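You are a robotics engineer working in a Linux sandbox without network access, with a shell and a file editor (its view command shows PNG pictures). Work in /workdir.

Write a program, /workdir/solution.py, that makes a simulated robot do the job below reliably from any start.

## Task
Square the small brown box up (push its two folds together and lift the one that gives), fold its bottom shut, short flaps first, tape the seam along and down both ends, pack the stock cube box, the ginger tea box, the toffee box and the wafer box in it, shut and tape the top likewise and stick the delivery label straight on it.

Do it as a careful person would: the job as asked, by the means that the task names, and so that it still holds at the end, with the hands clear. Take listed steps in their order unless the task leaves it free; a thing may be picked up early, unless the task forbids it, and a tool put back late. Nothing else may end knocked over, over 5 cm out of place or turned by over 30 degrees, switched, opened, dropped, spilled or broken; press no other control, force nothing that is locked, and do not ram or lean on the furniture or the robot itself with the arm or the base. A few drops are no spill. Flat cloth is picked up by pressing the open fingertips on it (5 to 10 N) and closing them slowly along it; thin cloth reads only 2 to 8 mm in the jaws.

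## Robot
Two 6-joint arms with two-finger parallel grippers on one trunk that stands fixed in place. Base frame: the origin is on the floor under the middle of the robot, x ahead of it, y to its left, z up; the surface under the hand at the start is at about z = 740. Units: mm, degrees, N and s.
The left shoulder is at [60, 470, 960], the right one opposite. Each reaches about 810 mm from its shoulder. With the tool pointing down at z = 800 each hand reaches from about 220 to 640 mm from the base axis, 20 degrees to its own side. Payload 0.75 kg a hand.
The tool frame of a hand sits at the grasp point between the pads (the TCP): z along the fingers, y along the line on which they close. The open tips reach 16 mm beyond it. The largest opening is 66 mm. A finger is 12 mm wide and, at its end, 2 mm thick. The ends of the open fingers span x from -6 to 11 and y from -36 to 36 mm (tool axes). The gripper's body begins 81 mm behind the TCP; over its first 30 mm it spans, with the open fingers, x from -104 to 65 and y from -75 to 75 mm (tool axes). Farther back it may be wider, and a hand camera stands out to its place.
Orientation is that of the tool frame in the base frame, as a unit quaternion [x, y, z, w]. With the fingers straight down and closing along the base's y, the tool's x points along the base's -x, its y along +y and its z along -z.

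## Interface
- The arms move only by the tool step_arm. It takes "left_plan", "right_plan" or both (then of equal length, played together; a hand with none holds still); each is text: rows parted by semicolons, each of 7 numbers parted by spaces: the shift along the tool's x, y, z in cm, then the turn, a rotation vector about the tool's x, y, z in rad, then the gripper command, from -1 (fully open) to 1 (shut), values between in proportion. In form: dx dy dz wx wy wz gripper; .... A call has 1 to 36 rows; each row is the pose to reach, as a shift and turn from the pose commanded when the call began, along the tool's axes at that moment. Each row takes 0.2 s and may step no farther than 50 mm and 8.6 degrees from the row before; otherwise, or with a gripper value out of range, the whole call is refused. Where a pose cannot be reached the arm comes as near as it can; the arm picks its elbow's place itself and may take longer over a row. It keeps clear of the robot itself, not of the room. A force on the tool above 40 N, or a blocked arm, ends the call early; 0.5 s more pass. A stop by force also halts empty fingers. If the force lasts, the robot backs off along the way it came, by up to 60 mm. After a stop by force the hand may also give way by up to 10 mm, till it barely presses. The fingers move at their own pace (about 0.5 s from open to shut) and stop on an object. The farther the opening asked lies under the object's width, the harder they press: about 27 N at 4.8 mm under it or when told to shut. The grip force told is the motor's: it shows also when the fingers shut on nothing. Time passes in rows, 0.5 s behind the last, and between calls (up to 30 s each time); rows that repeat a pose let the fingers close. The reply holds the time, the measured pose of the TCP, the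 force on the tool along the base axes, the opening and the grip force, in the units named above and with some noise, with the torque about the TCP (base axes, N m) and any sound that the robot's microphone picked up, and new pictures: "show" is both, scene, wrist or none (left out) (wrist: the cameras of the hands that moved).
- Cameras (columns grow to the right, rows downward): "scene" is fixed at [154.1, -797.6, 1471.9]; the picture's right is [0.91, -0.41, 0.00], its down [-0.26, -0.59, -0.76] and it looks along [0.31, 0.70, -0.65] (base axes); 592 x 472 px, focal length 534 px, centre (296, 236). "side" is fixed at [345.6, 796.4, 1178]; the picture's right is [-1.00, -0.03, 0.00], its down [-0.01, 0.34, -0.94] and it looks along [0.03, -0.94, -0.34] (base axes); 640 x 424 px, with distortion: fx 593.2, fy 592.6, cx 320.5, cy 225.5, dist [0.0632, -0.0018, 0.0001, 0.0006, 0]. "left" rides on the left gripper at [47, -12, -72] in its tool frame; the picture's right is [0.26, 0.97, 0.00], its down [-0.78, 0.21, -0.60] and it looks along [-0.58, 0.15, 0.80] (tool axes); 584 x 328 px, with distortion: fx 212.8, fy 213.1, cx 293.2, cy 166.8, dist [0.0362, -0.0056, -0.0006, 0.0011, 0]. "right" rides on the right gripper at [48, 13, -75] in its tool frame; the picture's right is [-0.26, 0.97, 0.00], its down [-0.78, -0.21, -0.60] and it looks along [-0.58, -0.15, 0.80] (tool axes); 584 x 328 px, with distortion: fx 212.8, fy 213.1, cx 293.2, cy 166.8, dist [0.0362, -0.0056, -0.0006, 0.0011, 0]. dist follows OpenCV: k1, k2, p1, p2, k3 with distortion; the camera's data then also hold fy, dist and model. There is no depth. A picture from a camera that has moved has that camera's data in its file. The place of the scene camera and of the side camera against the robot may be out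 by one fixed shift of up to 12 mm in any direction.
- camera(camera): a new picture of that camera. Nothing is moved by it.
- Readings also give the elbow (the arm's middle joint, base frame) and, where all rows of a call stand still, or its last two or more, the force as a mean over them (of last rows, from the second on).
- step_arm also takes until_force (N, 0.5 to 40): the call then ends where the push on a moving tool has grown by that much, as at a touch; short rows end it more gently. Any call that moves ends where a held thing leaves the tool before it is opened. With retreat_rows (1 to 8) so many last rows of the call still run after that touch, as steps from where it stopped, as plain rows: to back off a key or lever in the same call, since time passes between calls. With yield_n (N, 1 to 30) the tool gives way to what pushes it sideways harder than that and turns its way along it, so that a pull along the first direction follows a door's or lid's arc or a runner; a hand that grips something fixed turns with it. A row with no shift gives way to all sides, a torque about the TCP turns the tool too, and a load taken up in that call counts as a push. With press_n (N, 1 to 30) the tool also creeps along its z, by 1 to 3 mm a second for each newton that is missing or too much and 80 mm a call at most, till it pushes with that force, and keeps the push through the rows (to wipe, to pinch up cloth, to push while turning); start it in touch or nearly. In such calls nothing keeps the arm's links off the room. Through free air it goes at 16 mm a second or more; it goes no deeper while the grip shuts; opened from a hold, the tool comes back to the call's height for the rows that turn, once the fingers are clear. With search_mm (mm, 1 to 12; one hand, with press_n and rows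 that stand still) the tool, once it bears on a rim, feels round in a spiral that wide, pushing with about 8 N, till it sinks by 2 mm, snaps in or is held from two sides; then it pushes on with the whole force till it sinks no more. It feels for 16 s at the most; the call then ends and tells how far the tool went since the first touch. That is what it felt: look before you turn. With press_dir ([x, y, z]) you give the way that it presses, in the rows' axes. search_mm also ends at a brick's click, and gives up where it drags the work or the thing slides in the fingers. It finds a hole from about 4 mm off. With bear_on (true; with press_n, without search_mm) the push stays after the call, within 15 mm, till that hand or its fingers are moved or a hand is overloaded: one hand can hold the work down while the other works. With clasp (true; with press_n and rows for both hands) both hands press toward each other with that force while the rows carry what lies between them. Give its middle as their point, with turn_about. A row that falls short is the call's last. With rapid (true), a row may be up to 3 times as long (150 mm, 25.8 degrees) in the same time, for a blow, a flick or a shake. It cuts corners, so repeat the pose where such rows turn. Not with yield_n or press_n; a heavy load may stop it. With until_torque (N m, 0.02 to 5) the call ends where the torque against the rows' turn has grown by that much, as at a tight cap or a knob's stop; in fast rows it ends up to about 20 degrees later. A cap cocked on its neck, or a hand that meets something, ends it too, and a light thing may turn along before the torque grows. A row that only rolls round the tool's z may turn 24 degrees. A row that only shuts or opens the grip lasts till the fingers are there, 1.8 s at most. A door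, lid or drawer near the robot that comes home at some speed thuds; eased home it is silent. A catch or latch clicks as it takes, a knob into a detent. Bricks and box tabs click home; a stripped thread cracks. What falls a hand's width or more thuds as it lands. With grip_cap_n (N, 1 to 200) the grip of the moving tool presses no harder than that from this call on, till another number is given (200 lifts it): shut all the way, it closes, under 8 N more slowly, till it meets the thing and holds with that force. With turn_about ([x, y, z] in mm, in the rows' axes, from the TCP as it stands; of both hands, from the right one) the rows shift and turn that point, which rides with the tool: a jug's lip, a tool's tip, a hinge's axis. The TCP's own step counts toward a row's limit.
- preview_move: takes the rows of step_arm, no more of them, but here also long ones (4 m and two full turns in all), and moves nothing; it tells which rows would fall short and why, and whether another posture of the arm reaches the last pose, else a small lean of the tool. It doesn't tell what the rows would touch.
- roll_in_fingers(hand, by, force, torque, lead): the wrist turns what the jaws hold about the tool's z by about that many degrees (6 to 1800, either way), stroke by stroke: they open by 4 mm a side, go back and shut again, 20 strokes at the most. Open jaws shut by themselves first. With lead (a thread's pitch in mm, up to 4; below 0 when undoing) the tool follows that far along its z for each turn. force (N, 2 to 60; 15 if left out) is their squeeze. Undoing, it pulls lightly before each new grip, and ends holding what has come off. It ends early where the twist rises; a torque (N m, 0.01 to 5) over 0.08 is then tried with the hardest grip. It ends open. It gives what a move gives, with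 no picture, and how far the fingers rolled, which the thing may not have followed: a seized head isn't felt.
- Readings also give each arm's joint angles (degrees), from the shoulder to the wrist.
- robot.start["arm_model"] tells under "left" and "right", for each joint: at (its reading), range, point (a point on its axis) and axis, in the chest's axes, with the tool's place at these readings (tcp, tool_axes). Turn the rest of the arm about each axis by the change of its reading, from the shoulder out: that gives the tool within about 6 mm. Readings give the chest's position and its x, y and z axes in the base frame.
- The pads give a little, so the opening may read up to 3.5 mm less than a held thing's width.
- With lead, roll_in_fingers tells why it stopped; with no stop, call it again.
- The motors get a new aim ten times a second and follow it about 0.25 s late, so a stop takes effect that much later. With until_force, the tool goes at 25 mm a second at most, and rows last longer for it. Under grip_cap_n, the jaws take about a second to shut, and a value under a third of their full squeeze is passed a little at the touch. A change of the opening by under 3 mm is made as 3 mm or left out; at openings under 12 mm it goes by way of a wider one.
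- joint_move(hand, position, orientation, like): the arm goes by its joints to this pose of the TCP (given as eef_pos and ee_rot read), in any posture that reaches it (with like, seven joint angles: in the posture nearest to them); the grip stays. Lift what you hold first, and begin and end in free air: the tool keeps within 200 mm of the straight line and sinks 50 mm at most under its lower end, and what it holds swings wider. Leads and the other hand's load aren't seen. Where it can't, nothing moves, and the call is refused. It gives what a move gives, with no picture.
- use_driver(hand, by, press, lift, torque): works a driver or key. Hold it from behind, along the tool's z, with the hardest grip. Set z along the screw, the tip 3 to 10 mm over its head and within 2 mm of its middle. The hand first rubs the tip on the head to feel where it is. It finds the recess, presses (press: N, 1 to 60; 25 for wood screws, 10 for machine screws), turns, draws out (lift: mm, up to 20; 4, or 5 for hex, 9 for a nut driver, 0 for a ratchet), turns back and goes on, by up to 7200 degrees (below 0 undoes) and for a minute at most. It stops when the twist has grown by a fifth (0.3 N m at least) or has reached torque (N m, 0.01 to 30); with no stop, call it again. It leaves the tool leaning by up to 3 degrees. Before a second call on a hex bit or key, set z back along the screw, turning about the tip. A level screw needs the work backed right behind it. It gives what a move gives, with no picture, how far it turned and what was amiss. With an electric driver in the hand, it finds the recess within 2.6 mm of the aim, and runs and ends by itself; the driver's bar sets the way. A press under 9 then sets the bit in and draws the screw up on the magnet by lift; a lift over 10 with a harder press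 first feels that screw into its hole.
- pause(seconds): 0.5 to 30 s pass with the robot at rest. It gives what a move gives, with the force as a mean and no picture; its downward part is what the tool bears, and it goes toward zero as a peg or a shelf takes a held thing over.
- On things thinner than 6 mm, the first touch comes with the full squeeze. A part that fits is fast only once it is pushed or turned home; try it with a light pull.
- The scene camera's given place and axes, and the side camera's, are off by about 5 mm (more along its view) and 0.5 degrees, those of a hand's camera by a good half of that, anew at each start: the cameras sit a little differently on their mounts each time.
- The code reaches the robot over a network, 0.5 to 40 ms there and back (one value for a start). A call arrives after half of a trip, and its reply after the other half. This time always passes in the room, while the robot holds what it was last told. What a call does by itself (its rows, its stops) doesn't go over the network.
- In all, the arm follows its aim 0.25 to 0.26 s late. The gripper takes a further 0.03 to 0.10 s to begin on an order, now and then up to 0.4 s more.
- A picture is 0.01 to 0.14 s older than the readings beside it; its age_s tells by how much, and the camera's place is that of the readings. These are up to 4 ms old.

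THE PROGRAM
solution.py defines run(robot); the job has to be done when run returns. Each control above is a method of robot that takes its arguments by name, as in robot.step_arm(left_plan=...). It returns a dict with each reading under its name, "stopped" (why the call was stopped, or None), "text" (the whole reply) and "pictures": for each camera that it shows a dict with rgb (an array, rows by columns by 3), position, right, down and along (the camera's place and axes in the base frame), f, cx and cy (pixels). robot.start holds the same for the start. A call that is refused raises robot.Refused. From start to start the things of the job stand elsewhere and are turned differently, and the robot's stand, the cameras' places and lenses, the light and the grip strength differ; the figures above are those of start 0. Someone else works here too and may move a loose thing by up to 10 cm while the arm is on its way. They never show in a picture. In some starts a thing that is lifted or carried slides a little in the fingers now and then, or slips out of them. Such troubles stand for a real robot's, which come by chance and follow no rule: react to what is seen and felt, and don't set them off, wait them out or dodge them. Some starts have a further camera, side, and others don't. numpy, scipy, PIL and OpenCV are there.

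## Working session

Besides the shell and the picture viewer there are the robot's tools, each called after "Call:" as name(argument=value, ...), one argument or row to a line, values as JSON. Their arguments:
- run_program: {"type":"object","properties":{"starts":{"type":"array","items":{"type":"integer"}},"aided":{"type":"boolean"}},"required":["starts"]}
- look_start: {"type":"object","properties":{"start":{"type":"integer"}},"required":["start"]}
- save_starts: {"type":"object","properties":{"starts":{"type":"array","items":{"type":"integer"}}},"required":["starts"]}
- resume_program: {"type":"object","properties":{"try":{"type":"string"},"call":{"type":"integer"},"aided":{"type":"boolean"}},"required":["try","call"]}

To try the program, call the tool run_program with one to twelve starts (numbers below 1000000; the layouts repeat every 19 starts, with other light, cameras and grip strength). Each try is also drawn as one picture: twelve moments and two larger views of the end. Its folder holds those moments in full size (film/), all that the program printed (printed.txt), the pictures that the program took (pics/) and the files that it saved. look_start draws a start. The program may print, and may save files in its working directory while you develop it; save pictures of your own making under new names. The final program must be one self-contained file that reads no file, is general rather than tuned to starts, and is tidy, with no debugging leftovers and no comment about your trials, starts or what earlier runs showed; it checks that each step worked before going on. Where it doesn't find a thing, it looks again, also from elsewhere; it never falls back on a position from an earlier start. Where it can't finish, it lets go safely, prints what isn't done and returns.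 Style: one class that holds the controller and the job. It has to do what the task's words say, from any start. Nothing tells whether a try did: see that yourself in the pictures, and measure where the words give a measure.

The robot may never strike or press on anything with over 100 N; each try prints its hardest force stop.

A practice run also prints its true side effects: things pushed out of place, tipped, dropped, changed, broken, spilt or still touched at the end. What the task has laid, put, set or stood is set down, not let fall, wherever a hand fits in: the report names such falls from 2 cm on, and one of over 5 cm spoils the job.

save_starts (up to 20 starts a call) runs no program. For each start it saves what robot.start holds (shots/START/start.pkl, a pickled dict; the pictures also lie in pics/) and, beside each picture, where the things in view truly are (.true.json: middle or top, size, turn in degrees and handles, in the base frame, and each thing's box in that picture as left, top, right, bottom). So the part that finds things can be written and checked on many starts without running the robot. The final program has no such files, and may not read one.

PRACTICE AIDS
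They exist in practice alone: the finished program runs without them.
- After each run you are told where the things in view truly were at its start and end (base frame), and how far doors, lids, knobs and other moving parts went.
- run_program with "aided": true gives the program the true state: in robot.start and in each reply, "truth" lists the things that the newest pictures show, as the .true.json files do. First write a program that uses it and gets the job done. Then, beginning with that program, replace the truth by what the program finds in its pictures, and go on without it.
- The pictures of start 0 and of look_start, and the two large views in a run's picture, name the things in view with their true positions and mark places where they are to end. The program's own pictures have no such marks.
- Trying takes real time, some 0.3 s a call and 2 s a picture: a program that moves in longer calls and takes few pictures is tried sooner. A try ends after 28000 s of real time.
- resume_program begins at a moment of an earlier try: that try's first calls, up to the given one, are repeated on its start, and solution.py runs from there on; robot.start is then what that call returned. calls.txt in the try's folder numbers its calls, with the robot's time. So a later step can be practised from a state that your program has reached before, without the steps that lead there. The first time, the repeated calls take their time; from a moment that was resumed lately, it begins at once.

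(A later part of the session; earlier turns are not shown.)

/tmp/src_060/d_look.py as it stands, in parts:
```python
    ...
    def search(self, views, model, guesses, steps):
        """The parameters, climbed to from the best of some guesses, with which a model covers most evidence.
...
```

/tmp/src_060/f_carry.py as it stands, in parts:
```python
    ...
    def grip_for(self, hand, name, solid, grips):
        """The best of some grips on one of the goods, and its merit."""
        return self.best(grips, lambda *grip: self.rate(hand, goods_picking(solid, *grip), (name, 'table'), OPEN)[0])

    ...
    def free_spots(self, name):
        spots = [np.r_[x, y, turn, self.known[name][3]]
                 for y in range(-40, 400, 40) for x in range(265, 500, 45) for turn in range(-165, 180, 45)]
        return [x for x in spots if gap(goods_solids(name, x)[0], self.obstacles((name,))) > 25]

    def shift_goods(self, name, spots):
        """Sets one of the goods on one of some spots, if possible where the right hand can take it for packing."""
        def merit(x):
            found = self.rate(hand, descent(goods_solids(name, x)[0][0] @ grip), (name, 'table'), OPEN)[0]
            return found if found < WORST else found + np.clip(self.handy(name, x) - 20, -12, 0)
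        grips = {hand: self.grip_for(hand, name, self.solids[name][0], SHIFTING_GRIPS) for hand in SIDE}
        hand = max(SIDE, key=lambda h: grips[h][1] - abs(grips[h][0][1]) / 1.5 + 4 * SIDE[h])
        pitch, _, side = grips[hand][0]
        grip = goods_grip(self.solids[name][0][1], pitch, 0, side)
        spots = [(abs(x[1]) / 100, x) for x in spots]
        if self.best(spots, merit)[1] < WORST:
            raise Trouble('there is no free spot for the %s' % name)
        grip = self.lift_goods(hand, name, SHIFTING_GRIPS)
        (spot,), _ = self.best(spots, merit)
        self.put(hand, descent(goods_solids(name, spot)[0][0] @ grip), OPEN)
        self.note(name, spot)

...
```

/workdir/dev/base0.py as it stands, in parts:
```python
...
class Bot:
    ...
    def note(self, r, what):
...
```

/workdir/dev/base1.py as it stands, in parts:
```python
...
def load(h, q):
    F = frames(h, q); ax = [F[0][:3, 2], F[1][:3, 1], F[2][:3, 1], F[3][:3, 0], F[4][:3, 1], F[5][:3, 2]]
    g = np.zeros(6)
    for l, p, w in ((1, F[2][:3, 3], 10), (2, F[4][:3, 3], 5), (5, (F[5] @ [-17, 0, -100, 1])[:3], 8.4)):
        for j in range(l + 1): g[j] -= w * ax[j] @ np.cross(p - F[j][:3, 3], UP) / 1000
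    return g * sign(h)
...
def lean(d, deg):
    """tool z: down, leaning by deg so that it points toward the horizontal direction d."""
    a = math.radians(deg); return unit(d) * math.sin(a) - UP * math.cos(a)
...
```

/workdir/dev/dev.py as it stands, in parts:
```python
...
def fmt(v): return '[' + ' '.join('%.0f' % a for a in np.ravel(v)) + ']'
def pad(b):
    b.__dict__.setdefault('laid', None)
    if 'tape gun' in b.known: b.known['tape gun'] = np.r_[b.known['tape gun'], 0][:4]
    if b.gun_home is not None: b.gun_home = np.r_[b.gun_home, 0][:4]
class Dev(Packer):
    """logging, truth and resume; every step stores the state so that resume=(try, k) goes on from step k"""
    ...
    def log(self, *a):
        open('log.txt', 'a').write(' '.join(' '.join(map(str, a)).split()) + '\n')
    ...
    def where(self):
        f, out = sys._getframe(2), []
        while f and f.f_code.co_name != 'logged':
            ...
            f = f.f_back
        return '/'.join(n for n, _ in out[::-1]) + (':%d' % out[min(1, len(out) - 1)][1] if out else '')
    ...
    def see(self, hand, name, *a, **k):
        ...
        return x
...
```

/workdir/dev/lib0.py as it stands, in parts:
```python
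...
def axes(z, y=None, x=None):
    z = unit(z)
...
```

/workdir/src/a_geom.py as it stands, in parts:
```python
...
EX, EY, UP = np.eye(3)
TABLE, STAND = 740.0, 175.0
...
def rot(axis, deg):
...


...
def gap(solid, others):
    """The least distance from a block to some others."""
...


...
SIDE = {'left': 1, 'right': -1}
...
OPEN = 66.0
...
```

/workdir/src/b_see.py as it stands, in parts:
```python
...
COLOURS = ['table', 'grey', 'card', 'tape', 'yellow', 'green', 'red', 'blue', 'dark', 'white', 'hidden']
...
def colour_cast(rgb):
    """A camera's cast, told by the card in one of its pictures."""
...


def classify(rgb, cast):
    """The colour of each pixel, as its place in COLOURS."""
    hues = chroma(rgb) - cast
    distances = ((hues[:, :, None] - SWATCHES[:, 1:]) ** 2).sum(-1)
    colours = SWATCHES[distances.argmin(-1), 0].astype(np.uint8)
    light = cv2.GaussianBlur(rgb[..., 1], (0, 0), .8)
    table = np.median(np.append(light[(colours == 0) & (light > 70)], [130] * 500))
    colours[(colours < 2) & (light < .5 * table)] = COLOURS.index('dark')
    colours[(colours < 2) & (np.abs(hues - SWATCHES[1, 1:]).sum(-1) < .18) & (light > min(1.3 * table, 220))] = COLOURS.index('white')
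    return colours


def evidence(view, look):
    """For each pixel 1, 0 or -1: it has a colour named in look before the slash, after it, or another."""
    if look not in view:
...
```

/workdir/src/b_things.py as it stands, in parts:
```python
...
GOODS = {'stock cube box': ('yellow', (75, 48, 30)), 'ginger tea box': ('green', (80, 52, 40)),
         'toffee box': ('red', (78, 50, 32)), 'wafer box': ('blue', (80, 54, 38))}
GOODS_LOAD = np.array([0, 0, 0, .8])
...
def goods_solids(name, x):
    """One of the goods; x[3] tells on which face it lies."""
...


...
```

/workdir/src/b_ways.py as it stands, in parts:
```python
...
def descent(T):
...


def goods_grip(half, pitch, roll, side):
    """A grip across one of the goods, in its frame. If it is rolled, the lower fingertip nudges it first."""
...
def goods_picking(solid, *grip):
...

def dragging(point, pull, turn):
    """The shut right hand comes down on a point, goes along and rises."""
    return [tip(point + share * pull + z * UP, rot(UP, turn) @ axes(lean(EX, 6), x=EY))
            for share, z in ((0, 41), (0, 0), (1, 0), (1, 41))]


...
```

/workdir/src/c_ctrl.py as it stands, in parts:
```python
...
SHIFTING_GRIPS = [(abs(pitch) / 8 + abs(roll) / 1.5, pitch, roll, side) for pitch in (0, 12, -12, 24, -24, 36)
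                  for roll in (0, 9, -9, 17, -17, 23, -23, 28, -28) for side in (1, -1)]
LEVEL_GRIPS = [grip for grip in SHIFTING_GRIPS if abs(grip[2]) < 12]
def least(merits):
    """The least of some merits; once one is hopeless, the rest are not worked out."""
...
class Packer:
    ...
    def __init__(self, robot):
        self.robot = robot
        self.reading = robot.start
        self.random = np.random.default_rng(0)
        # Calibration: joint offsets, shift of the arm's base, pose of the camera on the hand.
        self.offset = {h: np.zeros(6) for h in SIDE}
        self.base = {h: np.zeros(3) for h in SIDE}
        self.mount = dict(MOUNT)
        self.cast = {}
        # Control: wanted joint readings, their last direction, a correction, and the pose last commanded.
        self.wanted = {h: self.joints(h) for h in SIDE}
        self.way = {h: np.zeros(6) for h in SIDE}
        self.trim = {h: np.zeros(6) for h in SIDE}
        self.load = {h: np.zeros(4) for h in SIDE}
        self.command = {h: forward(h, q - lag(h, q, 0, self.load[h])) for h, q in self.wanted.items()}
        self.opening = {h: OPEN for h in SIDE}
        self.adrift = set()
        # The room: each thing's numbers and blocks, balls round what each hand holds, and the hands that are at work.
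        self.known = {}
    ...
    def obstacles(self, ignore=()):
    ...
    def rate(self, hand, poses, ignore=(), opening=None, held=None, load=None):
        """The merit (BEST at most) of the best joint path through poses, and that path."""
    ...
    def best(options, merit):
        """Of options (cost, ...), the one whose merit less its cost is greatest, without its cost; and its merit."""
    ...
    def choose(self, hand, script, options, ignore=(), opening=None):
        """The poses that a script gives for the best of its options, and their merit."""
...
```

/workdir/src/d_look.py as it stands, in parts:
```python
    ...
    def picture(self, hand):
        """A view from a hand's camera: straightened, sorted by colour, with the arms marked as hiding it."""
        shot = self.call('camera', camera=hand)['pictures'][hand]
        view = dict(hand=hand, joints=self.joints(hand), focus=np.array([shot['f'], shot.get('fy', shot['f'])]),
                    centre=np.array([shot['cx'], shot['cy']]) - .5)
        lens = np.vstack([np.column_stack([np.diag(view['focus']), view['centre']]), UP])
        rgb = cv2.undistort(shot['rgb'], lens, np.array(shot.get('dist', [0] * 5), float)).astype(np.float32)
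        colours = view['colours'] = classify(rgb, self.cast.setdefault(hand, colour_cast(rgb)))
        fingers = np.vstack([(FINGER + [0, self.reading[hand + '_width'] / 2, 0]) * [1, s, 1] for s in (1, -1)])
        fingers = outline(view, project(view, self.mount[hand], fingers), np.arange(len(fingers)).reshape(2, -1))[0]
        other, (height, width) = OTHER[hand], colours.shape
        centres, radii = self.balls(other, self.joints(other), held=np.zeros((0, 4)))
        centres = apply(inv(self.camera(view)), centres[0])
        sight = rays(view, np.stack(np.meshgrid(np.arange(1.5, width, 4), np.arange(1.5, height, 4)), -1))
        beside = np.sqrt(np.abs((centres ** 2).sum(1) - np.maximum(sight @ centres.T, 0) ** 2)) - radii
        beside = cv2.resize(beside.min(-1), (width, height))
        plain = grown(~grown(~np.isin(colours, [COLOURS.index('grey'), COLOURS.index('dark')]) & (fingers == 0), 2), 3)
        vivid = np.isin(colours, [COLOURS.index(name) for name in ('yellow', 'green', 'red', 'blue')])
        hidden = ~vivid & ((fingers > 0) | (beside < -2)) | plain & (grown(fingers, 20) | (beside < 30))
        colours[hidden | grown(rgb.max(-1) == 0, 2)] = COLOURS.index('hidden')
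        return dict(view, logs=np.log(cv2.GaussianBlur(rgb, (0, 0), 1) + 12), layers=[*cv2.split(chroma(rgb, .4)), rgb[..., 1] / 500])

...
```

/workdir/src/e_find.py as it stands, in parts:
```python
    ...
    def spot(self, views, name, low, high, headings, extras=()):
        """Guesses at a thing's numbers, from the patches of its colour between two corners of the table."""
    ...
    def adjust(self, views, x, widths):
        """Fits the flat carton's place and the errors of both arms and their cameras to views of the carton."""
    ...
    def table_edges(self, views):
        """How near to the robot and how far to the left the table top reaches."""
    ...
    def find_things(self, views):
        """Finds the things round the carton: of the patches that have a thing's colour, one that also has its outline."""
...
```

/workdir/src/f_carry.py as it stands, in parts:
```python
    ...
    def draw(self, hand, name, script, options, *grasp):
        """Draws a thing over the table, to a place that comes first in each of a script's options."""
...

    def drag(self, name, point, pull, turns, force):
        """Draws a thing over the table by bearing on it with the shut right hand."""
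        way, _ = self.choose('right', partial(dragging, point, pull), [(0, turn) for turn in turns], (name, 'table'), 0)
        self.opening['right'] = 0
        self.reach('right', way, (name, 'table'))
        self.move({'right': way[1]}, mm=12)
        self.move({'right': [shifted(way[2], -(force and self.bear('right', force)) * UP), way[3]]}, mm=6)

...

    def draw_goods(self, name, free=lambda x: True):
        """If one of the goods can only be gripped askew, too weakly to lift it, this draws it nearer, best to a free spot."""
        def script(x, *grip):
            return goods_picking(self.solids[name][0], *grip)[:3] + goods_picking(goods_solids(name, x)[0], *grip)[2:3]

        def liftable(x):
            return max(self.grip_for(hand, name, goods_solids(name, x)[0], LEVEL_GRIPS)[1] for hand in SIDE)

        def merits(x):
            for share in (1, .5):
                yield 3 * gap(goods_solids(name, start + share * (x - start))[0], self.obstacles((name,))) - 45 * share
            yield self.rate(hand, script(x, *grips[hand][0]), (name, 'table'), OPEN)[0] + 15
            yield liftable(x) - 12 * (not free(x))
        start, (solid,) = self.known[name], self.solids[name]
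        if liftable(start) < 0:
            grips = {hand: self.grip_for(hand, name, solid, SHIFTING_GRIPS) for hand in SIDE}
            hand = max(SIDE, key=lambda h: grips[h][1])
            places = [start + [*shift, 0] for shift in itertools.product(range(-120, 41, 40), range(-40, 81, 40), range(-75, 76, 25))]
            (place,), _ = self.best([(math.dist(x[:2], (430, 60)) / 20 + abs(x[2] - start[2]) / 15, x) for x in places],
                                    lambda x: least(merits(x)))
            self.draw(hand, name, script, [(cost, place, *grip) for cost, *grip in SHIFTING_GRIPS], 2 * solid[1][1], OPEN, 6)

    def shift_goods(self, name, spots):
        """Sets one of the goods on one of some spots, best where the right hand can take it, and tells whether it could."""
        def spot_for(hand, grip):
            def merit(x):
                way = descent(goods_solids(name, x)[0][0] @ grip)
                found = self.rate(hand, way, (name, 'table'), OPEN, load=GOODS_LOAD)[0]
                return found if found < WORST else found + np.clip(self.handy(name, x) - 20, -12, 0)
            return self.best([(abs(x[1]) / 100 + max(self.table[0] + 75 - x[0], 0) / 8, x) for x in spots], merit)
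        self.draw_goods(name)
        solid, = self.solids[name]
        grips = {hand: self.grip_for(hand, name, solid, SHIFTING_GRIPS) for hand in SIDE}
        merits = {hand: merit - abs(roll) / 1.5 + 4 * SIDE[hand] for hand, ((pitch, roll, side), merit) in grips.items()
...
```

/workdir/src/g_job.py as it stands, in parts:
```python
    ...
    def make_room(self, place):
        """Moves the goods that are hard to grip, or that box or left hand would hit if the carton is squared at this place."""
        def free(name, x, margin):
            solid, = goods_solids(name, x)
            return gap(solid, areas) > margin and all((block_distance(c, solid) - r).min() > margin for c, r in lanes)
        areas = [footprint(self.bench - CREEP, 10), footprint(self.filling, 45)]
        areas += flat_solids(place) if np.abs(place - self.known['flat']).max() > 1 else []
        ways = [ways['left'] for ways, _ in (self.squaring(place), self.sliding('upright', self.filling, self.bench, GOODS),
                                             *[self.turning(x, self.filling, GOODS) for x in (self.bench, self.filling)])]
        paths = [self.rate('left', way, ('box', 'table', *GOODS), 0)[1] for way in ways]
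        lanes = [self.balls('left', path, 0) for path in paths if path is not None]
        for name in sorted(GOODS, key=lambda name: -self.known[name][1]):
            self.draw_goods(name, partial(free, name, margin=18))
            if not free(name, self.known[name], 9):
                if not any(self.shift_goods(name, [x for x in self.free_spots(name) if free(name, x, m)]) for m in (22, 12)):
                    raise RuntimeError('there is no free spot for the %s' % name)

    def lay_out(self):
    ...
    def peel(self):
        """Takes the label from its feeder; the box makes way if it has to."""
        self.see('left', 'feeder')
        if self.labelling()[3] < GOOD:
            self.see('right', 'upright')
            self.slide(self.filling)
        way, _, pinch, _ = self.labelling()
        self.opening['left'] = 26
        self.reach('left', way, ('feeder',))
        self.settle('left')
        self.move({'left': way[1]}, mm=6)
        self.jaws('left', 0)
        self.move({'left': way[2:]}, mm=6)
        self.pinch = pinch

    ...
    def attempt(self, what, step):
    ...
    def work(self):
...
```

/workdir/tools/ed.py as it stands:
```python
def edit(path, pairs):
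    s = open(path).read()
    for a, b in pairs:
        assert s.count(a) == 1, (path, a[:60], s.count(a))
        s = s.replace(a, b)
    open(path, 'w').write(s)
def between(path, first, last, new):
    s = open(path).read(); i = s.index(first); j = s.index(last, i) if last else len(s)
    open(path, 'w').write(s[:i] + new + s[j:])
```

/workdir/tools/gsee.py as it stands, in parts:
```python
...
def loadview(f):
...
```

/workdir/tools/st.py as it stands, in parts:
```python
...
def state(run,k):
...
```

```bash
cd /workdir && python3 - <<'E'
import sys; sys.path.insert(0,'tools')
from ed import *
edit('src/b_ways.py',[("def dragging(point, pull, turn):","def dragging(point, pull, turn, slant=6):"),("rot(UP, turn) @ axes(lean(EX, 6), x=EY))","rot(UP, turn) @ axes(lean(EX, slant), x=EY))")])
edit('src/f_carry.py',[("""    def drag(self, name, point, pull, turns, force):
""","""    def drag(self, name, point, pull, turns, force, slants=(6,)):
"""),("""        way, _ = self.choose('right', partial(dragging, point, pull), [(0, turn) for turn in turns], (name, 'table'), 0)
""","""        options = [(abs(slant) / 4, turn, slant) for turn in turns for slant in slants]
        way, _ = self.choose('right', partial(dragging, point, pull), options, (name, 'table'), 0)
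""")])
between('src/f_carry.py','''    def draw_goods(self''','''    def shift_goods(self''','''    def draw_goods(self, name, free=lambda x: True):
        """Draws one of the goods nearer, best to a free spot, if it can only be gripped askew, or else not at all."""
        def script(x, *grip):
            return goods_picking(self.solids[name][0], *grip)[:3] + goods_picking(goods_solids(name, x)[0], *grip)[2:3]

        def liftable(x):
            return max(self.grip_for(hand, name, goods_solids(name, x)[0], LEVEL_GRIPS)[1] for hand in SIDE)

        def merits(x):
            for share in (1, .5):
                yield 3 * gap(goods_solids(name, start + share * (x - start))[0], self.obstacles((name,))) - 45 * share
            if gripped:
                yield self.rate(hand, script(x, *grips[hand][0]), (name, 'table'), OPEN)[0] + 15
            yield liftable(x) - 12 * (not free(x))
        start, (solid,) = self.known[name], self.solids[name]
        if liftable(start) >= 0:
            return
        grips = {hand: self.grip_for(hand, name, solid, SHIFTING_GRIPS) for hand in SIDE}
        hand = max(SIDE, key=lambda h: grips[h][1])
        gripped = grips[hand][1] > -12
        across, turns = (range(-40, 81, 40), range(-75, 76, 25)) if gripped else (range(-40, 161, 40), [0])
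        places = [start + [*shift, 0] for shift in itertools.product(range(-120, 41, 40), across, turns)]
        (place,), _ = self.best([(math.dist(x[:2], (430, 60)) / 20 + abs(x[2] - start[2]) / 15, x) for x in places],
                                lambda x: least(merits(x)))
        if gripped:
            self.draw(hand, name, script, [(cost, place, *grip) for cost, *grip in SHIFTING_GRIPS], 2 * solid[1][1], OPEN, 6)
        else:
            top = np.r_[self.see('right', name)[:2], TABLE + 2 * solid[1][2] + 4]
            self.drag(name, top, np.r_[place[:2] - top[:2], 0], range(-180, 180, 30), 6, (20, 32, 44, -20, -32, -44))
            self.note(name, place)
            self.see('right', name)

''')
E
cat > /tmp/t.py <<'E'
exec(open('/workdir/tools/st.py').read())
b=state('085_start111','T73'); name='stock cube box'; print({k:fmt(v) for k,v in b.known.items()})
for y in range(-160,161,40):
    row=[]
    for x in range(440,681,40):
        s=''
        for yaw in range(-60,120,30):
            sol=goods_solids(name,[x,y,yaw,0])[0]; keep=b.solids; b.solids={}
            lv=max(b.grip_for(h,name,sol,LEVEL_GRIPS)[1] for h in SIDE)
            s+='L' if lv>=0 else 'd' if max(b.grip_for(h,name,sol,SHIFTING_GRIPS)[1] for h in SIDE)>-12 else '-'; b.solids=keep
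        row.append(s)
    print('%4d'%y,*row)
def drag(name,point,pull,turns,force,slants):
    options = [(abs(slant) / 4, turn, slant) for turn in turns for slant in slants]
    print(point,pull,b.best(options,lambda *o:b.rate('right',dragging(point,pull,*o),(name,'table'),0)[0]))
b.drag=drag; b.see=lambda h,n:b.known[n]; b.draw_goods(name)
E
time python3 /tmp/t.py
```

```text
{'flat': '[389 -254 -81]', 'tape gun': '[566 -653 26 0]', 'feeder': '[639 88 1]', 'leaflet': '[760 -267 14]', 'stock cube box': '[560 -123 -38 0]', 'ginger tea box': '[412 93 -3 0]', 'toffee box': '[481 169 -11 0]', 'wafer box': '[383 200 60 0]'}
-160 LLLLLL LLLLLL LLLLLL LLLLLL LLLLLL dLLLLd -dLLLd
-120 LLLLLL LLLLLL LLLLLL LLLLLL dLLLLL ddLLLd --dLd-
 -80 LLLLLL LLLLLL LLLLLL dLLLLL ddLLLL -dLLLd --d-d-
 -40 LLLLLL LLLLLL LLLLLL LLLLLL -dLLLd --d-d- ------
   0 LLLLLL LLLLLL LLLLLL LLLLLd LLdLLd ------ ------
  40 LLLLLL LLLLLL LLLLLL LLLLLL LLLd-d d-d--- ------
  80 LLLLLL LLLLLL LLLLLL LLLLdL LLLddL LLLd-d d-d---
 120 LLLLLL LLLLLL LLLLLL LLLLLL LLLLdL LLLddd dLd---
 160 LLLLLL LLLLLL LLLLLL LLLLLL LLLLLL LLLLdd LLLd-d
real	0m14.693s
user	0m14.612s
sys	0m0.048s
```

```bash
cd /workdir && cat > /tmp/t.py <<'E'
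exec(open('/workdir/tools/st.py').read())
b=state('085_start111','T73'); name='stock cube box'; print(b.table,b.bench,b.filling)
sol,=b.solids[name]
for h in SIDE: print(h,b.grip_for(h,name,sol,LEVEL_GRIPS),b.grip_for(h,name,sol,SHIFTING_GRIPS))
def sg(name,spots):
    print(name,len(spots),sorted({tuple(int(v) for v in x[:2]) for x in spots}))
    for hand in SIDE:
        (pitch,roll,side),m=b.grip_for(hand,name,sol,SHIFTING_GRIPS); grip=goods_grip(sol[1],pitch,0,side)
        r=sorted([(b.rate(hand,descent(goods_solids(name,x)[0][0]@grip),(name,'table'),OPEN,load=GOODS_LOAD)[0],fmt(x)) for x in spots])[-3:]; print(hand,m,r)
    return False
b.shift_goods=sg
try: b.make_room(b.known['flat'])
except Exception as e: print(e)
sg(name,b.free_spots(name))
E
time python3 /tmp/t.py
```

```text
(np.float64(300.0), np.float64(335.0)) [ 385. -130.  -34.] [ 400. -235.    6.]
left ([0, 0, 1], -999) ([0, 0, 1], -999)
right ([12, 9, 1], np.float64(20.82992457222069)) ([12, 9, 1], np.float64(20.82992457222069))
stock cube box 12 [(338, 280), (428, 280), (473, 280)]
left -999 [(np.float64(26.394385602441787), '[473 280 150 0]'), (np.float64(26.486618758236812), '[473 280 60 0]'), (np.float64(26.63160515479959), '[473 280 105 0]')]
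right 20.82992457222069 [(-999, '[473 280 15 0]'), (-999, '[473 280 150 0]'), (-999, '[473 280 60 0]')]
stock cube box 12 [(338, 280), (428, 280), (473, 280)]
left -999 [(np.float64(26.394385602441787), '[473 280 150 0]'), (np.float64(26.486618758236812), '[473 280 60 0]'), (np.float64(26.63160515479959), '[473 280 105 0]')]
right 20.82992457222069 [(-999, '[473 280 15 0]'), (-999, '[473 280 150 0]'), (-999, '[473 280 60 0]')]
there is no free spot for the stock cube box
stock cube box 26 [(338, 0), (338, 280), (383, 0), (428, 0), (428, 280), (473, 280)]
left -999 [(np.float64(26.394385602441787), '[473 280 150 0]'), (np.float64(26.486618758236812), '[473 280 60 0]'), (np.float64(26.63160515479959), '[473 280 105 0]')]
right 20.82992457222069 [(np.float64(25.587681948060656), '[383 0 105 0]'), (np.float64(26.563116383615856), '[338 0 15 0]'), (np.float64(26.605992661882055), '[383 0 15 0]')]
real	0m2.016s
user	0m1.962s
sys	0m0.044s
```

```bash
cd /workdir && python3 - <<'E'
import sys; sys.path.insert(0,'tools')
from ed import *
edit('src/g_job.py',[("""            if not free(name, self.known[name], 9):
                if not any(self.shift_goods(name, [x for x in self.free_spots(name) if free(name, x, m)]) for m in (22, 12)):
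                    raise RuntimeError('there is no free spot for the %s' % name)
""","""            if not (free(name, self.known[name], 9) or cleared(name)):
                if not (self.shift_goods(name, self.free_spots(name)) and cleared(name)):
                    raise RuntimeError('there is no free spot for the %s' % name)
"""),("""> margin for c, r in lanes)
""","""> margin for c, r in lanes)

        def cleared(name):
            return any(self.shift_goods(name, [x for x in self.free_spots(name) if free(name, x, margin)]) for margin in (22, 12))
""")])
E
cat exp/r1.py mk2.sh; cat > exp/r2.py <<'E'
def run(robot):
    b = Dev(robot, resume=('085_start111', 'T73'), last=1)
    b.attempt('let go', b.let_go); b.troubled = False
    name = 'stock cube box'
    top = np.r_[b.see('right', name)[:2], TABLE + 30 + 4]
    b.drag(name, top, np.array([10., 50, 0]), range(-180, 180, 30), 6, (20, 32, 44, -20, -32, -44))
    top = np.r_[b.see('right', name)[:2], TABLE + 30 + 4]
    b.drag(name, top, np.array([-5., -60, 0]), range(-180, 180, 30), 6, (44, -44))
    b.see('right', name)
    b.work()
E
./mk2.sh exp/r2.py; cat > /tmp/t.py <<'E'
exec(open('/workdir/tools/st.py').read())
b=state('085_start111','T73'); name='stock cube box'
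def drag(name,point,pull,turns,force,slants):
    options = [(abs(slant) / 4, turn, slant) for turn in turns for slant in slants]
    print(point,pull,b.best(options,lambda *o:b.rate('right',dragging(point,pull,*o),(name,'table'),0)[0]))
b.drag=drag; b.see=lambda h,n:b.known[n]; b.draw=lambda *a:print('draw')
for x in ([640,-60,-40,0],[660,-100,-50,0],[650,-40,30,0]): b.note(name,x); b.draw_goods(name)
E
time python3 /tmp/t.py
```

```text
def run(robot):
    Dev(robot, resume=('081_start60', 'T139'), last=3).work()
#!/bin/bash
cd /workdir; ./mk.sh src/[a-y]_*.py dev/dev.py "$@"
[640. -60. 774.] [-120.   80.    0.] ([-150, -44], np.float64(17.911113654875617))
[ 660. -100.  774.] [-120.  120.    0.] ([-150, -44], np.float64(19.460262468359666))
[650. -40. 774.] [-80. -40.   0.] ([30, 44], np.float64(-1.6987265161937781))
real	0m1.228s
user	0m1.187s
sys	0m0.040s
```

Call:
resume_program(
  try="085_start111",
  call=73,
  aided=true,
)

```text
start 111: the program ran to its end; ended at 398 s after 73 calls; force stops 0; side effects: none; picture: runs/090_start111/film.png
truly, at the start (base frame, mm): small brown box middle [385.0, -172.0, 742.0], turned -81.0 degrees; stock cube box middle [573.0, -48.0, 755.0], turned -34.0 degrees; small brown box inside top [341.0, -179.0, 818.0], turned -81.0 degrees; ginger tea box middle [416.0, 97.0, 760.0], turned -3.0 degrees; toffee box middle [485.0, 173.0, 756.0], turned -11.0 degrees; wafer box middle [441.0, 8.0, 759.0], turned 174.0 degrees; delivery label middle [642.0, 94.0, 815.0], turned -89.0 degrees; small brown box left wall middle [379.0, -137.0, 748.0], turned to 2.0 degrees (shut 90.0, open 0.0); small brown box left bottom flap middle [295.0, -151.0, 748.0], turned to 0.0 degrees (shut 90.0,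 open 0.0); small brown box front bottom flap middle [297.0, -186.0, 742.0], turned to 0.0 degrees (shut 90.0, open 0.0); small brown box back wall middle [408.0, -320.0, 751.0], turned to 178.0 degrees (shut 90.0, open 0.0); small brown box back bottom flap middle [321.0, -334.0, 751.0], turned to 0.0 degrees (shut 90.0, open 0.0); small brown box left top flap middle [463.0, -124.0, 748.0], turned to 0.0 degrees (shut 90.0, open 0.0); small brown box front top flap middle [472.0, -158.0, 742.0], turned to 0.0 degrees (shut 90.0, open 0.0); small brown box back top flap middle [496.0, -306.0, 751.0], turned to 0.0 degrees (shut 90.0, open 0.0); small brown box right wall middle [414.0, -355.0, 744.0], turned to 2.0 degrees (shut 90.0, open 0.0)
truly, at the end (base frame, mm): small brown box middle [397.0, -227.0, 742.0], turned -81.0 degrees; stock cube box middle [474.0, 283.0, 755.0], turned 60.0 degrees; small brown box inside top [353.0, -234.0, 818.0], turned -81.0 degrees; ginger tea box middle [416.0, 97.0, 760.0], turned -3.0 degrees; toffee box middle [485.0, 173.0, 756.0], turned -11.0 degrees; wafer box middle [387.0, 203.0, 759.0], turned -119.0 degrees; delivery label middle [642.0, 94.0, 815.0], turned -89.0 degrees; small brown box left wall middle [383.0, -134.0, 817.0], turned to 76.0 degrees (shut 90.0, open 0.0); small brown box left bottom flap middle [299.0, -147.0, 817.0], turned to 0.0 degrees (shut 90.0, open 0.0); small brown box left top flap middle [467.0, -122.0, 817.0], turned to 0.0 degrees (shut 90.0, open 0.0); small brown box back bottom flap middle [315.0, -276.0, 891.0], turned to 0.0 degrees (shut 90.0, open 0.0); small brown box back wall middle [403.0, -263.0, 891.0], turned to 104.0 degrees (shut 90.0, open 0.0); small brown box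 back top flap middle [490.0, -250.0, 891.0], turned to 0.0 degrees (shut 90.0, open 0.0); small brown box right bottom flap middle [333.0, -368.0, 816.0], turned to 0.0 degrees (shut 90.0, open 0.0); small brown box right wall middle [417.0, -356.0, 816.0], turned to 76.0 degrees (shut 90.0, open 0.0); small brown box front bottom flap middle [309.0, -240.0, 742.0], turned to 0.0 degrees (shut 90.0, open 0.0)
truly, parts that move: small brown box left wall turns from 90 (shut) to 0 (open) degrees: 2 at the start, 2 to 89.7 on the way, 76 at the end; small brown box left bottom flap turns from 90 (shut) to 0 (open) degrees: 0 at the start, 0 to 0 on the way, 0 at the end; small brown box front bottom flap turns from 90 (shut) to 0 (open) degrees: 0 at the start, 0 to 0 on the way, 0 at the end; small brown box back wall turns from 90 (shut) to 0 (open) degrees: 178 at the start, 90.4 to 178 on the way, 104 at the end; small brown box back bottom flap turns from 90 (shut) to 0 (open) degrees: 0 at the start, 0 to 0 on the way, 0 at the end; small brown box left top flap turns from 90 (shut) to 0 (open) degrees: 0 at the start, 0 to 0 on the way, 0 at the end; small brown box front top flap turns from 90 (shut) to 0 (open) degrees: 0 at the start, 0 to 0 on the way, 0 at the end; small brown box back top flap turns from 90 (shut) to 0 (open) degrees: 0 at the start, 0 to 0 on the way, 0 at the end
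The box is packed, taped and labelled.
```

```bash
cd /workdir; ./lg 090_start111 73 125 'travel|  fit|^fit|settle' | sed 's/square.lay_out.make_room.//' | cut -c1-150
```

```text
SAW stock cube box [560 -123 142 0] error [-6 -4 0]
79 drag:1421 R [550 -127 787] e[-1 -1 -1] F[1 0 2]
80 drag/bear:1073 R [550 -127 785] e[-1 -1 1] F[-2 -2 4]
81 drag/bear:1073 R [551 -126 784] e[0 -1 4] F[-4 -4 8]
82 drag:1422 R [559 -75 821] e[-3 1 -7] F[0 -1 -2] stock [579 -70 755] y-38 t0
SAW stock cube box [574 -74 142 0] error [-5 -4 0]
86 drag:1421 R [566 -84 786] e[0 -2 0] F[-3 -2 2]
87 drag/bear:1073 R [566 -83 782] e[0 -1 1] F[-3 -1 3]
88 drag/bear:1073 R [568 -83 782] e[2 0 5] F[-2 -1 3]
89 drag/bear:1073 R [569 -82 782] e[3 1 10] F[-6 -3 8] stock [581 -69 754] y-38 t0
90 drag:1422 R [559 -144 820] e[-2 -2 -6] F[3 1 -3] stock [572 -129 755] y-38 t0
SAW stock cube box [565 -132 141 0] error [-7 -3 -1]
MARK 1 call 92
SAW flat [389 -249 -81] error [-8 -3 -1]
SAW stock cube box [567 -134 141 0] error [-5 -5 -1]
99 lift_goods/take:1370 R [546 -128 808] e[-2 0 -1] F[-2 -1 1]
102 lift_goods/take:1373 R [560 -130 768] e[1 -1 0] F[-6 -5 1]
103 take/jaws:1374 R [562 -130 767] e[4 -2 -1] F[-1 -1 1] w47.9 g5 stock [574 -129 755] y-39 t0
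104 shift_goods/lift_goods:1437 R [535 -131 864] e[-3 -3 -11] F[0 0 -3] w47.9 stock [546 -128 851] y-39 t2
106 shift_goods/put:1387 R [373 -3 809] e[-1 0 -1] F[1 0 1] w47.9 stock [384 1 796] y14 t9
108 shift_goods/put:1389 R [373 -3 766] e[-1 -1 -2] F[-1 -4 2] w46.5 stock [384 1 755] y15 t1
109 put/jaws:1391 R [373 -4 765] e[0 -1 -3] F[1 0 1] w65.5 g0
110 shift_goods/put:1392 R [372 -2 872] e[-1 0 -6] F[1 1 -3] w65.5
SAW stock cube box [379 -4 14 0] error [-5 -5 -1]
115 cleared/<genexpr>/shift_goods/lift_goods/take:1370 L [355 -9 807] e[-2 0 -1] F[0 0 2] w65.8
118 cleared/<genexpr>/shift_goods/lift_goods/take:1373 L [365 -6 766] e[1 2 -1] F[-3 5 1] w65.8
119 cleared/<genexpr>/shift_goods/lift_goods/take/jaws:1374 L [367 -7 765] e[2 1 -2] F[-3 6 2] w46.2 g4
120 cleared/<genexpr>/shift_goods/lift_goods:1437 L [348 -11 867] e[-1 0 -8] F[0 0 -3] w46.2 stock [365 -5 857] y15 t1
122 cleared/<genexpr>/shift_goods/put:1387 L [466 269 805] e[0 2 -2] F[1 0 2] w46.2 stock [475 283 795] y61 t0
124 cleared/<genexpr>/shift_goods/put:1389 L [465 268 765] e[0 1 1] F[0 -1 4] w46.2 stock [474 283 755] y60 t0
125 cleared/<genexpr>/shift_goods/put/jaws:1391 L [465 269 762] e[-1 2 -2] F[0 0 2] g0
```

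```bash
cd /workdir && grep -l "draw_goods" runs/0[78]*/log.txt | tr '\n' ' '; cat > /tmp/t.py <<'E'
exec(open('/workdir/tools/st.py').read())
import glob
for f in sorted(glob.glob('/workdir/runs/0[78]*/log.txt')):
    if 'draw_goods' not in open(f).read(): continue
    run=f.split('/')[-2]
    try: b=state(run,1)
    except Exception as e: continue
    for name in GOODS:
        start=b.known[name]
        lift=lambda x:max(b.grip_for(h,name,goods_solids(name,x)[0],LEVEL_GRIPS)[1] for h in SIDE)
        if lift(start)>=0: continue
        def merits(x):
            for share in (1,.5): yield 3*gap(goods_solids(name,start+share*(x-start))[0],b.obstacles((name,)))-45*share
            yield lift(x)
        r=sorted([(round(least(merits(start+[dx,dy,0,0]))),dx,dy) for dx in range(-150,41,30) for dy in range(-60,161,30)])[-4:]
        print(run,name,fmt(start),r,{n[:3]:fmt(b.known[n][:3]) for n in [*GOODS,'flat','feeder'] if n!=name})
E
time python3 /tmp/t.py
```

```text
runs/079_start21/log.txt runs/079_start54/log.txt runs/081_start59/log.txt runs/081_start73/log.txt runs/084_start78/log.txt runs/084_start90/log.txt runs/084_start92/log.txt runs/085_start111/log.txt runs/085_start97/log.txt 079_start21 wafer box [609 -53 108 0] [(13, -120, 60), (16, -120, 30), (16, -60, 0), (22, -90, 0)] {'sto': '[399 -20 20]', 'gin': '[384 146 5]', 'tof': '[346 274 96]', 'fla': '[360 -271 -112]', 'fee': '[569 97 6]'}
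079_start54 stock cube box [566 -51 146 0] [(4, -30, 60), (13, -30, 90), (15, 0, -60), (23, -30, 120)] {'gin': '[410 94 -3]', 'tof': '[479 170 -11]', 'waf': '[434 4 -6]', 'fla': '[388 -249 -81]', 'fee': '[636 89 1]'}
081_start59 wafer box [613 -54 107 0] [(15, -60, 0), (18, -120, 60), (22, -120, 30), (22, -90, 0)] {'sto': '[400 -20 20]', 'gin': '[385 147 6]', 'tof': '[348 272 95]', 'fla': '[362 -270 -112]', 'fee': '[572 98 6]'}
081_start73 stock cube box [566 -52 -35 0] [(3, -30, 30), (15, -30, 90), (16, 0, -60), (20, -30, 120)] {'gin': '[410 94 -3]', 'tof': '[479 169 -12]', 'waf': '[435 4 -6]', 'fla': '[388 -249 -81]', 'fee': '[635 88 0]'}
084_start78 wafer box [611 -52 110 0] [(12, -120, 60), (13, -60, 0), (15, -120, 30), (21, -90, 0)] {'sto': '[400 -20 21]', 'gin': '[383 147 5]', 'tof': '[347 273 94]', 'fla': '[361 -270 -112]', 'fee': '[570 98 7]'}
084_start92 stock cube box [569 -52 145 0] [(20, 30, 150), (21, 0, 120), (25, 0, 150), (26, -30, 120)] {'gin': '[411 94 -3]', 'tof': '[481 169 -11]', 'waf': '[436 4 -6]', 'fla': '[390 -250 -81]', 'fee': '[358 447 87]'}
085_start111 stock cube box [568 -52 145 0] [(4, -30, 60), (15, -30, 90), (18, 0, -60), (26, -30, 120)] {'gin': '[412 93 -3]', 'tof': '[481 169 -11]', 'waf': '[436 4 -7]', 'fla': '[390 -250 -81]', 'fee': '[639 88 1]'}
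085_start97 wafer box [610 -51 111 0] [(11, -60, 0), (13, -120, 60), (16, -120, 30), (21, -90, 0)] {'sto': '[398 -19 21]', 'gin': '[383 148 5]', 'tof': '[347 275 96]', 'fla': '[360 -270 -111]', 'fee': '[570 99 6]'}
real	0m7.454s
user	0m7.326s
sys	0m0.075s
```

```bash
cd /workdir && ls runs/085_start102/*.pk | head -20 | tr '\n' ' '; python3 - <<'E'
import pickle,glob,numpy as np
for f in sorted(glob.glob('runs/085_start102/0[0-4]*.pk'))[:18]:
    d=pickle.load(open(f,'rb')); r=d['p']['rgb']; print(f[-6:-3],d['cam'],np.median(r.reshape(-1,3),0),(r.min(-1)>250).mean().round(2),(r.max(-1)>250).mean().round(2))
E
cat tools/surv.py
```

```text
runs/085_start102/004.pk runs/085_start102/005.pk runs/085_start102/007.pk runs/085_start102/008.pk runs/085_start102/011.pk runs/085_start102/013.pk runs/085_start102/015.pk runs/085_start102/018.pk runs/085_start102/020.pk runs/085_start102/022.pk runs/085_start102/024.pk runs/085_start102/028.pk runs/085_start102/030.pk runs/085_start102/033.pk runs/085_start102/036.pk runs/085_start102/039.pk runs/085_start102/042.pk runs/085_start102/045.pk runs/085_start102/046.pk runs/085_start102/053.pk 004 left [254. 254. 245.] 0.42 0.64
005 right [104. 114.  84.] 0.0 0.0
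007 left [254. 254. 254.] 0.58 0.67
008 right [100. 109.  89.] 0.0 0.0
011 left [212. 206. 197.] 0.25 0.48
013 left [180. 180. 172.] 0.16 0.34
015 left [245. 254. 212.] 0.28 0.56
018 left [244. 249. 201.] 0.29 0.53
020 left [201. 196. 184.] 0.13 0.39
022 left [133. 132. 125.] 0.16 0.34
024 left [248.5 236.  183. ] 0.31 0.51
028 right [85. 76. 65.] 0.0 0.0
030 right [70. 68. 63.] 0.0 0.0
033 right [74. 71. 61.] 0.0 0.0
036 right [102. 110.  77.] 0.0 0.0
039 right [97. 92. 70.] 0.0 0.0
042 right [67. 63. 57.] 0.0 0.0
045 right [94. 94. 72.] 0.0 0.0
# surv.py runs...: the end of the survey again on the recorded pictures
import os
os.environ['OMP_NUM_THREADS']=os.environ['OPENBLAS_NUM_THREADS']='1'
exec(open('/workdir/tools/gsee.py').read().split("if __name__")[0])
cv2.setNumThreads(1)
def one(run):
    m=pickle.load(open(run+'/m1.pkl','rb')); fs=[f for f in sorted(glob.glob(run+'/[0-9]*.pk')) if int(f[-6:-3])<=m['n']][-18:]
    views=[];T={}
    for f in fs:
        b,v,d=loadview(f); views.append(v); T.update({t['name']:t for t in d['truth'] or []})
    b.offset,b.base,b.mount,b.table=m['offset'],m['base'],m['mount'],m['table']; t0=time.process_time()
    try: b.find_things(views)
    except RuntimeError as e: return run+' '+str(e)
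    out=[]
    for n,x in b.known.items():
        t=T.get({'tape gun':GUN,'feeder':'delivery label'}.get(n,n))
        if t:
            e=np.r_[x[:2]-t['centre'][:2],wrap(x[2]-t['yaw']-90*(n=='feeder'),180)]
            if np.abs(e/[1,1,.5]).max()>15: out.append('%s %s old %s'%(n,fmt(e),fmt(m['known'][n][:2]-t['centre'][:2])))
        elif n=='leaflet' and np.abs(x-m['known'][n]).max()>8: out.append('leaflet %s old %s'%(fmt(x),fmt(m['known'][n])))
    return '%s cpu%.0f %s'%(run[5:].replace('start',''),time.process_time()-t0,' '.join(out))
if __name__=='__main__':
    import multiprocessing as mp
    with mp.Pool(2) as P: print('; '.join(P.map(one,sys.argv[1:])))
```

```bash
cd /workdir && python3 tools/cls.py 085_start102/004 085_start102/015 085_start102/022; python3 - <<'E'
import pickle,glob,numpy as np
v=[]
for f in glob.glob('shots/*/start.pkl'):
    d=pickle.load(open(f,'rb'))
    for h in ('left','right'): v.append(np.percentile(d['pictures'][h]['rgb'][...,1],60))
print(len(v),np.sort(v)[-14:],np.sort(v)[:8])
E
```

```text
085_start102/004 {'left': array([-1.,  0.], dtype=float32)}
085_start102/015 {'left': array([-1.,  0.], dtype=float32), 'right': array([ 2., -3.], dtype=float32)}
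085_start102/022 {'left': array([-1.,  0.], dtype=float32), 'right': array([ 2., -3.], dtype=float32)}
200 [159. 160. 161. 162. 163. 163. 163. 163. 164. 167. 173. 174. 178. 255.] [ 80. 101. 101. 102. 103. 104. 106. 106.]
```

View /workdir/view/a.png

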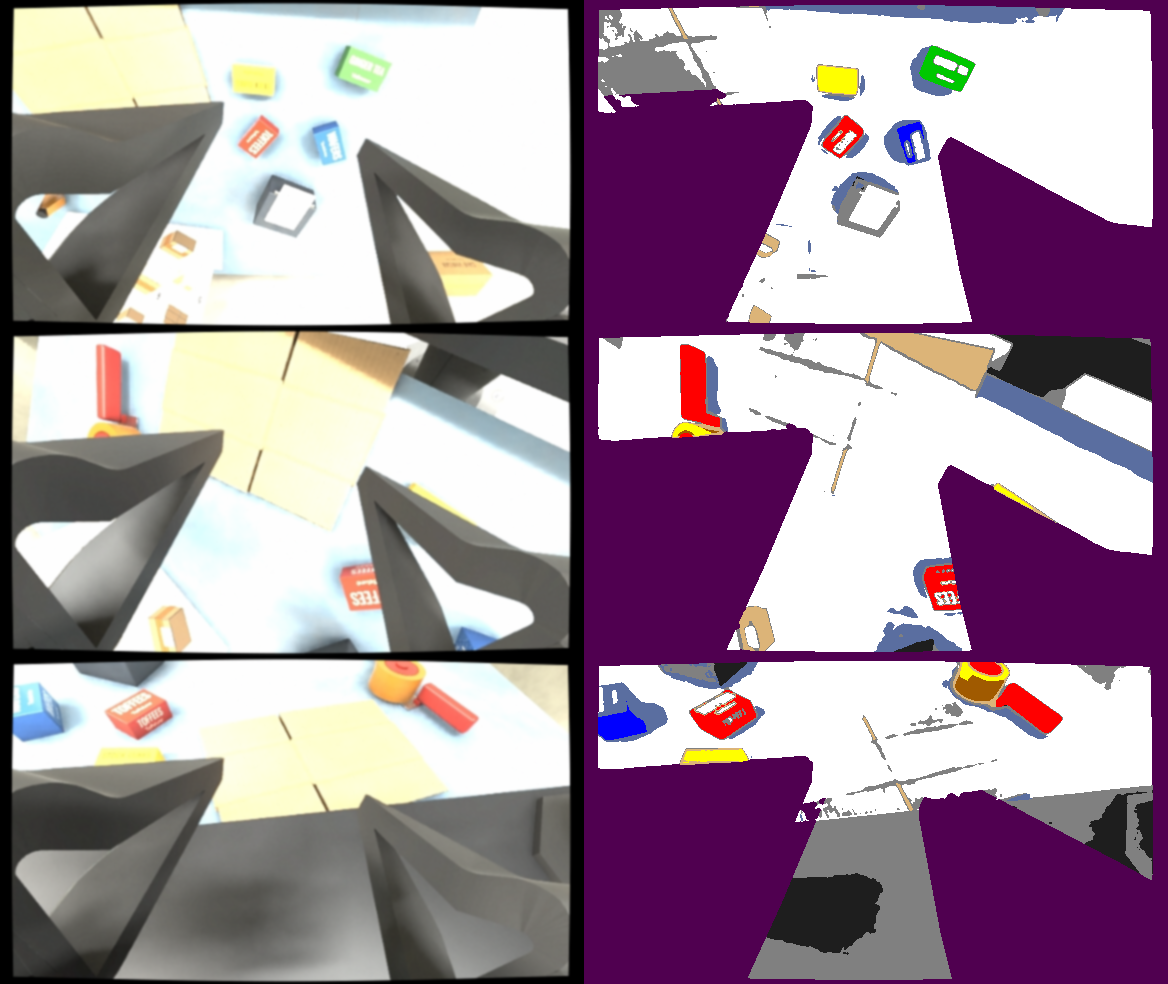

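```bash
cd /workdir && python3 - <<'E'
import sys; sys.path.insert(0,'tools')
from ed import *
edit('src/b_see.py',[('''def classify(rgb, cast):
    """The colour of each pixel, as its place in COLOURS."""
''','''def classify(rgb, cast, dazzled):
    """The colour of each pixel, as its place in COLOURS. To a dazzled camera, card and table are nearly white."""
'''),("""= COLOURS.index('white')
    return colours
""","""= COLOURS.index('white')
    if dazzled:
        pale = (light > 215) & (hues[..., 1] > -.4)
        colours[pale] = np.where(hues[pale] @ [1, -1] > .08, COLOURS.index('card'), COLOURS.index('table'))
    return colours
""")])
edit('src/d_look.py',[("classify(rgb, self.cast.setdefault(hand, colour_cast(rgb)))","classify(rgb, self.cast.setdefault(hand, colour_cast(rgb)), hand in self.dazzled)")])
edit('src/c_ctrl.py',[("""        self.cast = {}
""","""        self.cast = {}
        self.dazzled = {h for h in SIDE if np.percentile(robot.start['pictures'][h]['rgb'], 65) > 230}
""")])
edit('src/g_job.py',[("self.see('left', 'feeder')","self.see('right' if 'left' in self.dazzled else 'left', 'feeder')")])
edit('dev/dev.py',[("    b.__dict__.setdefault('laid', None)\n","    b.__dict__.setdefault('laid', None); b.__dict__.setdefault('dazzled', set())\n")])
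E
cat > /tmp/t.py <<'E'
exec(open('/workdir/tools/cls.py').read().split("if __name__=='__main__':\n    ims=[]\n    for a")[0].replace('exec(open(\'/workdir/tools/gsee.py\').read()',"exec(open('/workdir/tools/gsee.py').read().replace('b.reading=r;','b.reading=r; b.dazzled={\"left\"};')"))
v=[]
for f in glob.glob('shots/*/start.pkl'):
    d=pickle.load(open(f,'rb'))
    for h in ('left','right'): v.append((np.percentile(d['pictures'][h]['rgb'],65),f[6:-10],h))
print(sorted(v)[-4:],sorted(v)[:2])
fs=sorted(glob.glob('runs/085_start102/0[0-4]*.pk'))[:18]; views=[]; T={}
for f in fs:
    b,v,d=loadview(f); views.append(v); T.update({t['name']:t for t in d['truth'] or []})
b,_,_=loadview(fs[0])
g=b.spot(views[:4],'flat',(120,-600),(680,100),range(-135,-40,30))
x=np.r_[b.search(views[:4],flat_model,g,[24,24,12]),np.zeros(30)]
x,_=b.adjust(views[:4],x,(40,30,20,10,5,3)); x,sh=b.adjust(views,x,(30,20,10,5,3,2,2)); print(x[:3],fmt(100*sh))
b.note('flat',x[:3]); b.table=b.table_edges(views[:4]); print(b.table); b.find_things(views)
for n,x in b.known.items():
    t=T.get({'tape gun':GUN,'feeder':'delivery label'}.get(n,n)); print(n,fmt(x),t and (t['centre'],t['yaw']))
E
time python3 /tmp/t.py; python3 - <<'E'
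import pickle,glob
for r in ('081_start64','079_start21'): print(pickle.load(open('/workdir/runs/%s/m1.pkl'%r,'rb'))['table'])
E
```

```text
[(np.float64(174.0), '6', 'left'), (np.float64(177.0), '5055', 'right'), (np.float64(189.0), '5027', 'left'), (np.float64(255.0), '102', 'left')] [(np.float64(82.0), '5029', 'right'), (np.float64(103.0), '102', 'right')]
[ 332.5 -221.8  -80.1] [88 75 89 93 52 82 63 86 81 66 31 77 84 71 86 84 81 77]
(np.float64(210.0), np.float64(550.0))
(np.float64(205.0), np.float64(450.0))
(np.float64(230.0), np.float64(395.0))Traceback (most recent call last):
  File "/tmp/t.py", line 14, in <module>
    b.note('flat',x[:3]); b.table=b.table_edges(views[:4]); print(b.table); b.find_things(views)
                                                                            ~~~~~~~~~~~~~^^^^^^^
  File "<string>", line 1354, in find_things
RuntimeError: the feeder is not to be seen

real	0m4.292s
user	0m4.993s
sys	0m0.168s
```

```bash
cd /workdir && python3 - <<'E'
import sys; sys.path.insert(0,'tools')
from ed import *
edit('src/b_see.py',[("""        pale = (light > 215) & (hues[..., 1] > -.4)
        colours[pale] = np.where(hues[pale] @ [1, -1] > .08, COLOURS.index('card'), COLOURS.index('table'))
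""","""        warmth = hues @ [1, -1] * (light > 215) * (hues[..., 1] > -.4)
        colours[warmth > .08], colours[warmth < 0] = COLOURS.index('card'), COLOURS.index('table')
""")])
E
cat >> /tmp/t.py <<'E'
E
sed -i 's/print(b.table); b.find_things(views)/print(b.table); cv2.imwrite("view\/a.png",np.vstack([show(b,v) for v in views[:4]])[::2,::2,::-1]); b.find_things(views)/' /tmp/t.py; python3 /tmp/t.py | tail -10
```

```text
[ 332.5 -221.8  -80.1] [88 75 89 93 52 82 63 86 81 66 31 77 84 71 86 84 81 77]
(np.float64(210.0), np.float64(382.10000000000036))
flat [333 -222 -80] None
tape gun [510 -469 20 0] ([509.0, -475.0, 769.0], 21.0)
feeder [394 374 93] ([598.0, 136.0, 815.0], -113.0)
leaflet [474 144 -40] None
stock cube box [331 64 88 0] ([330.0, 60.0, 755.0], -93.0)
ginger tea box [304 263 74 0] ([304.0, 259.0, 760.0], 74.0)
toffee box [450 68 141 0] ([448.0, 64.0, 756.0], -40.0)
wafer box [392 262 -6 0] ([456.0, 219.0, 759.0], 21.0)
```

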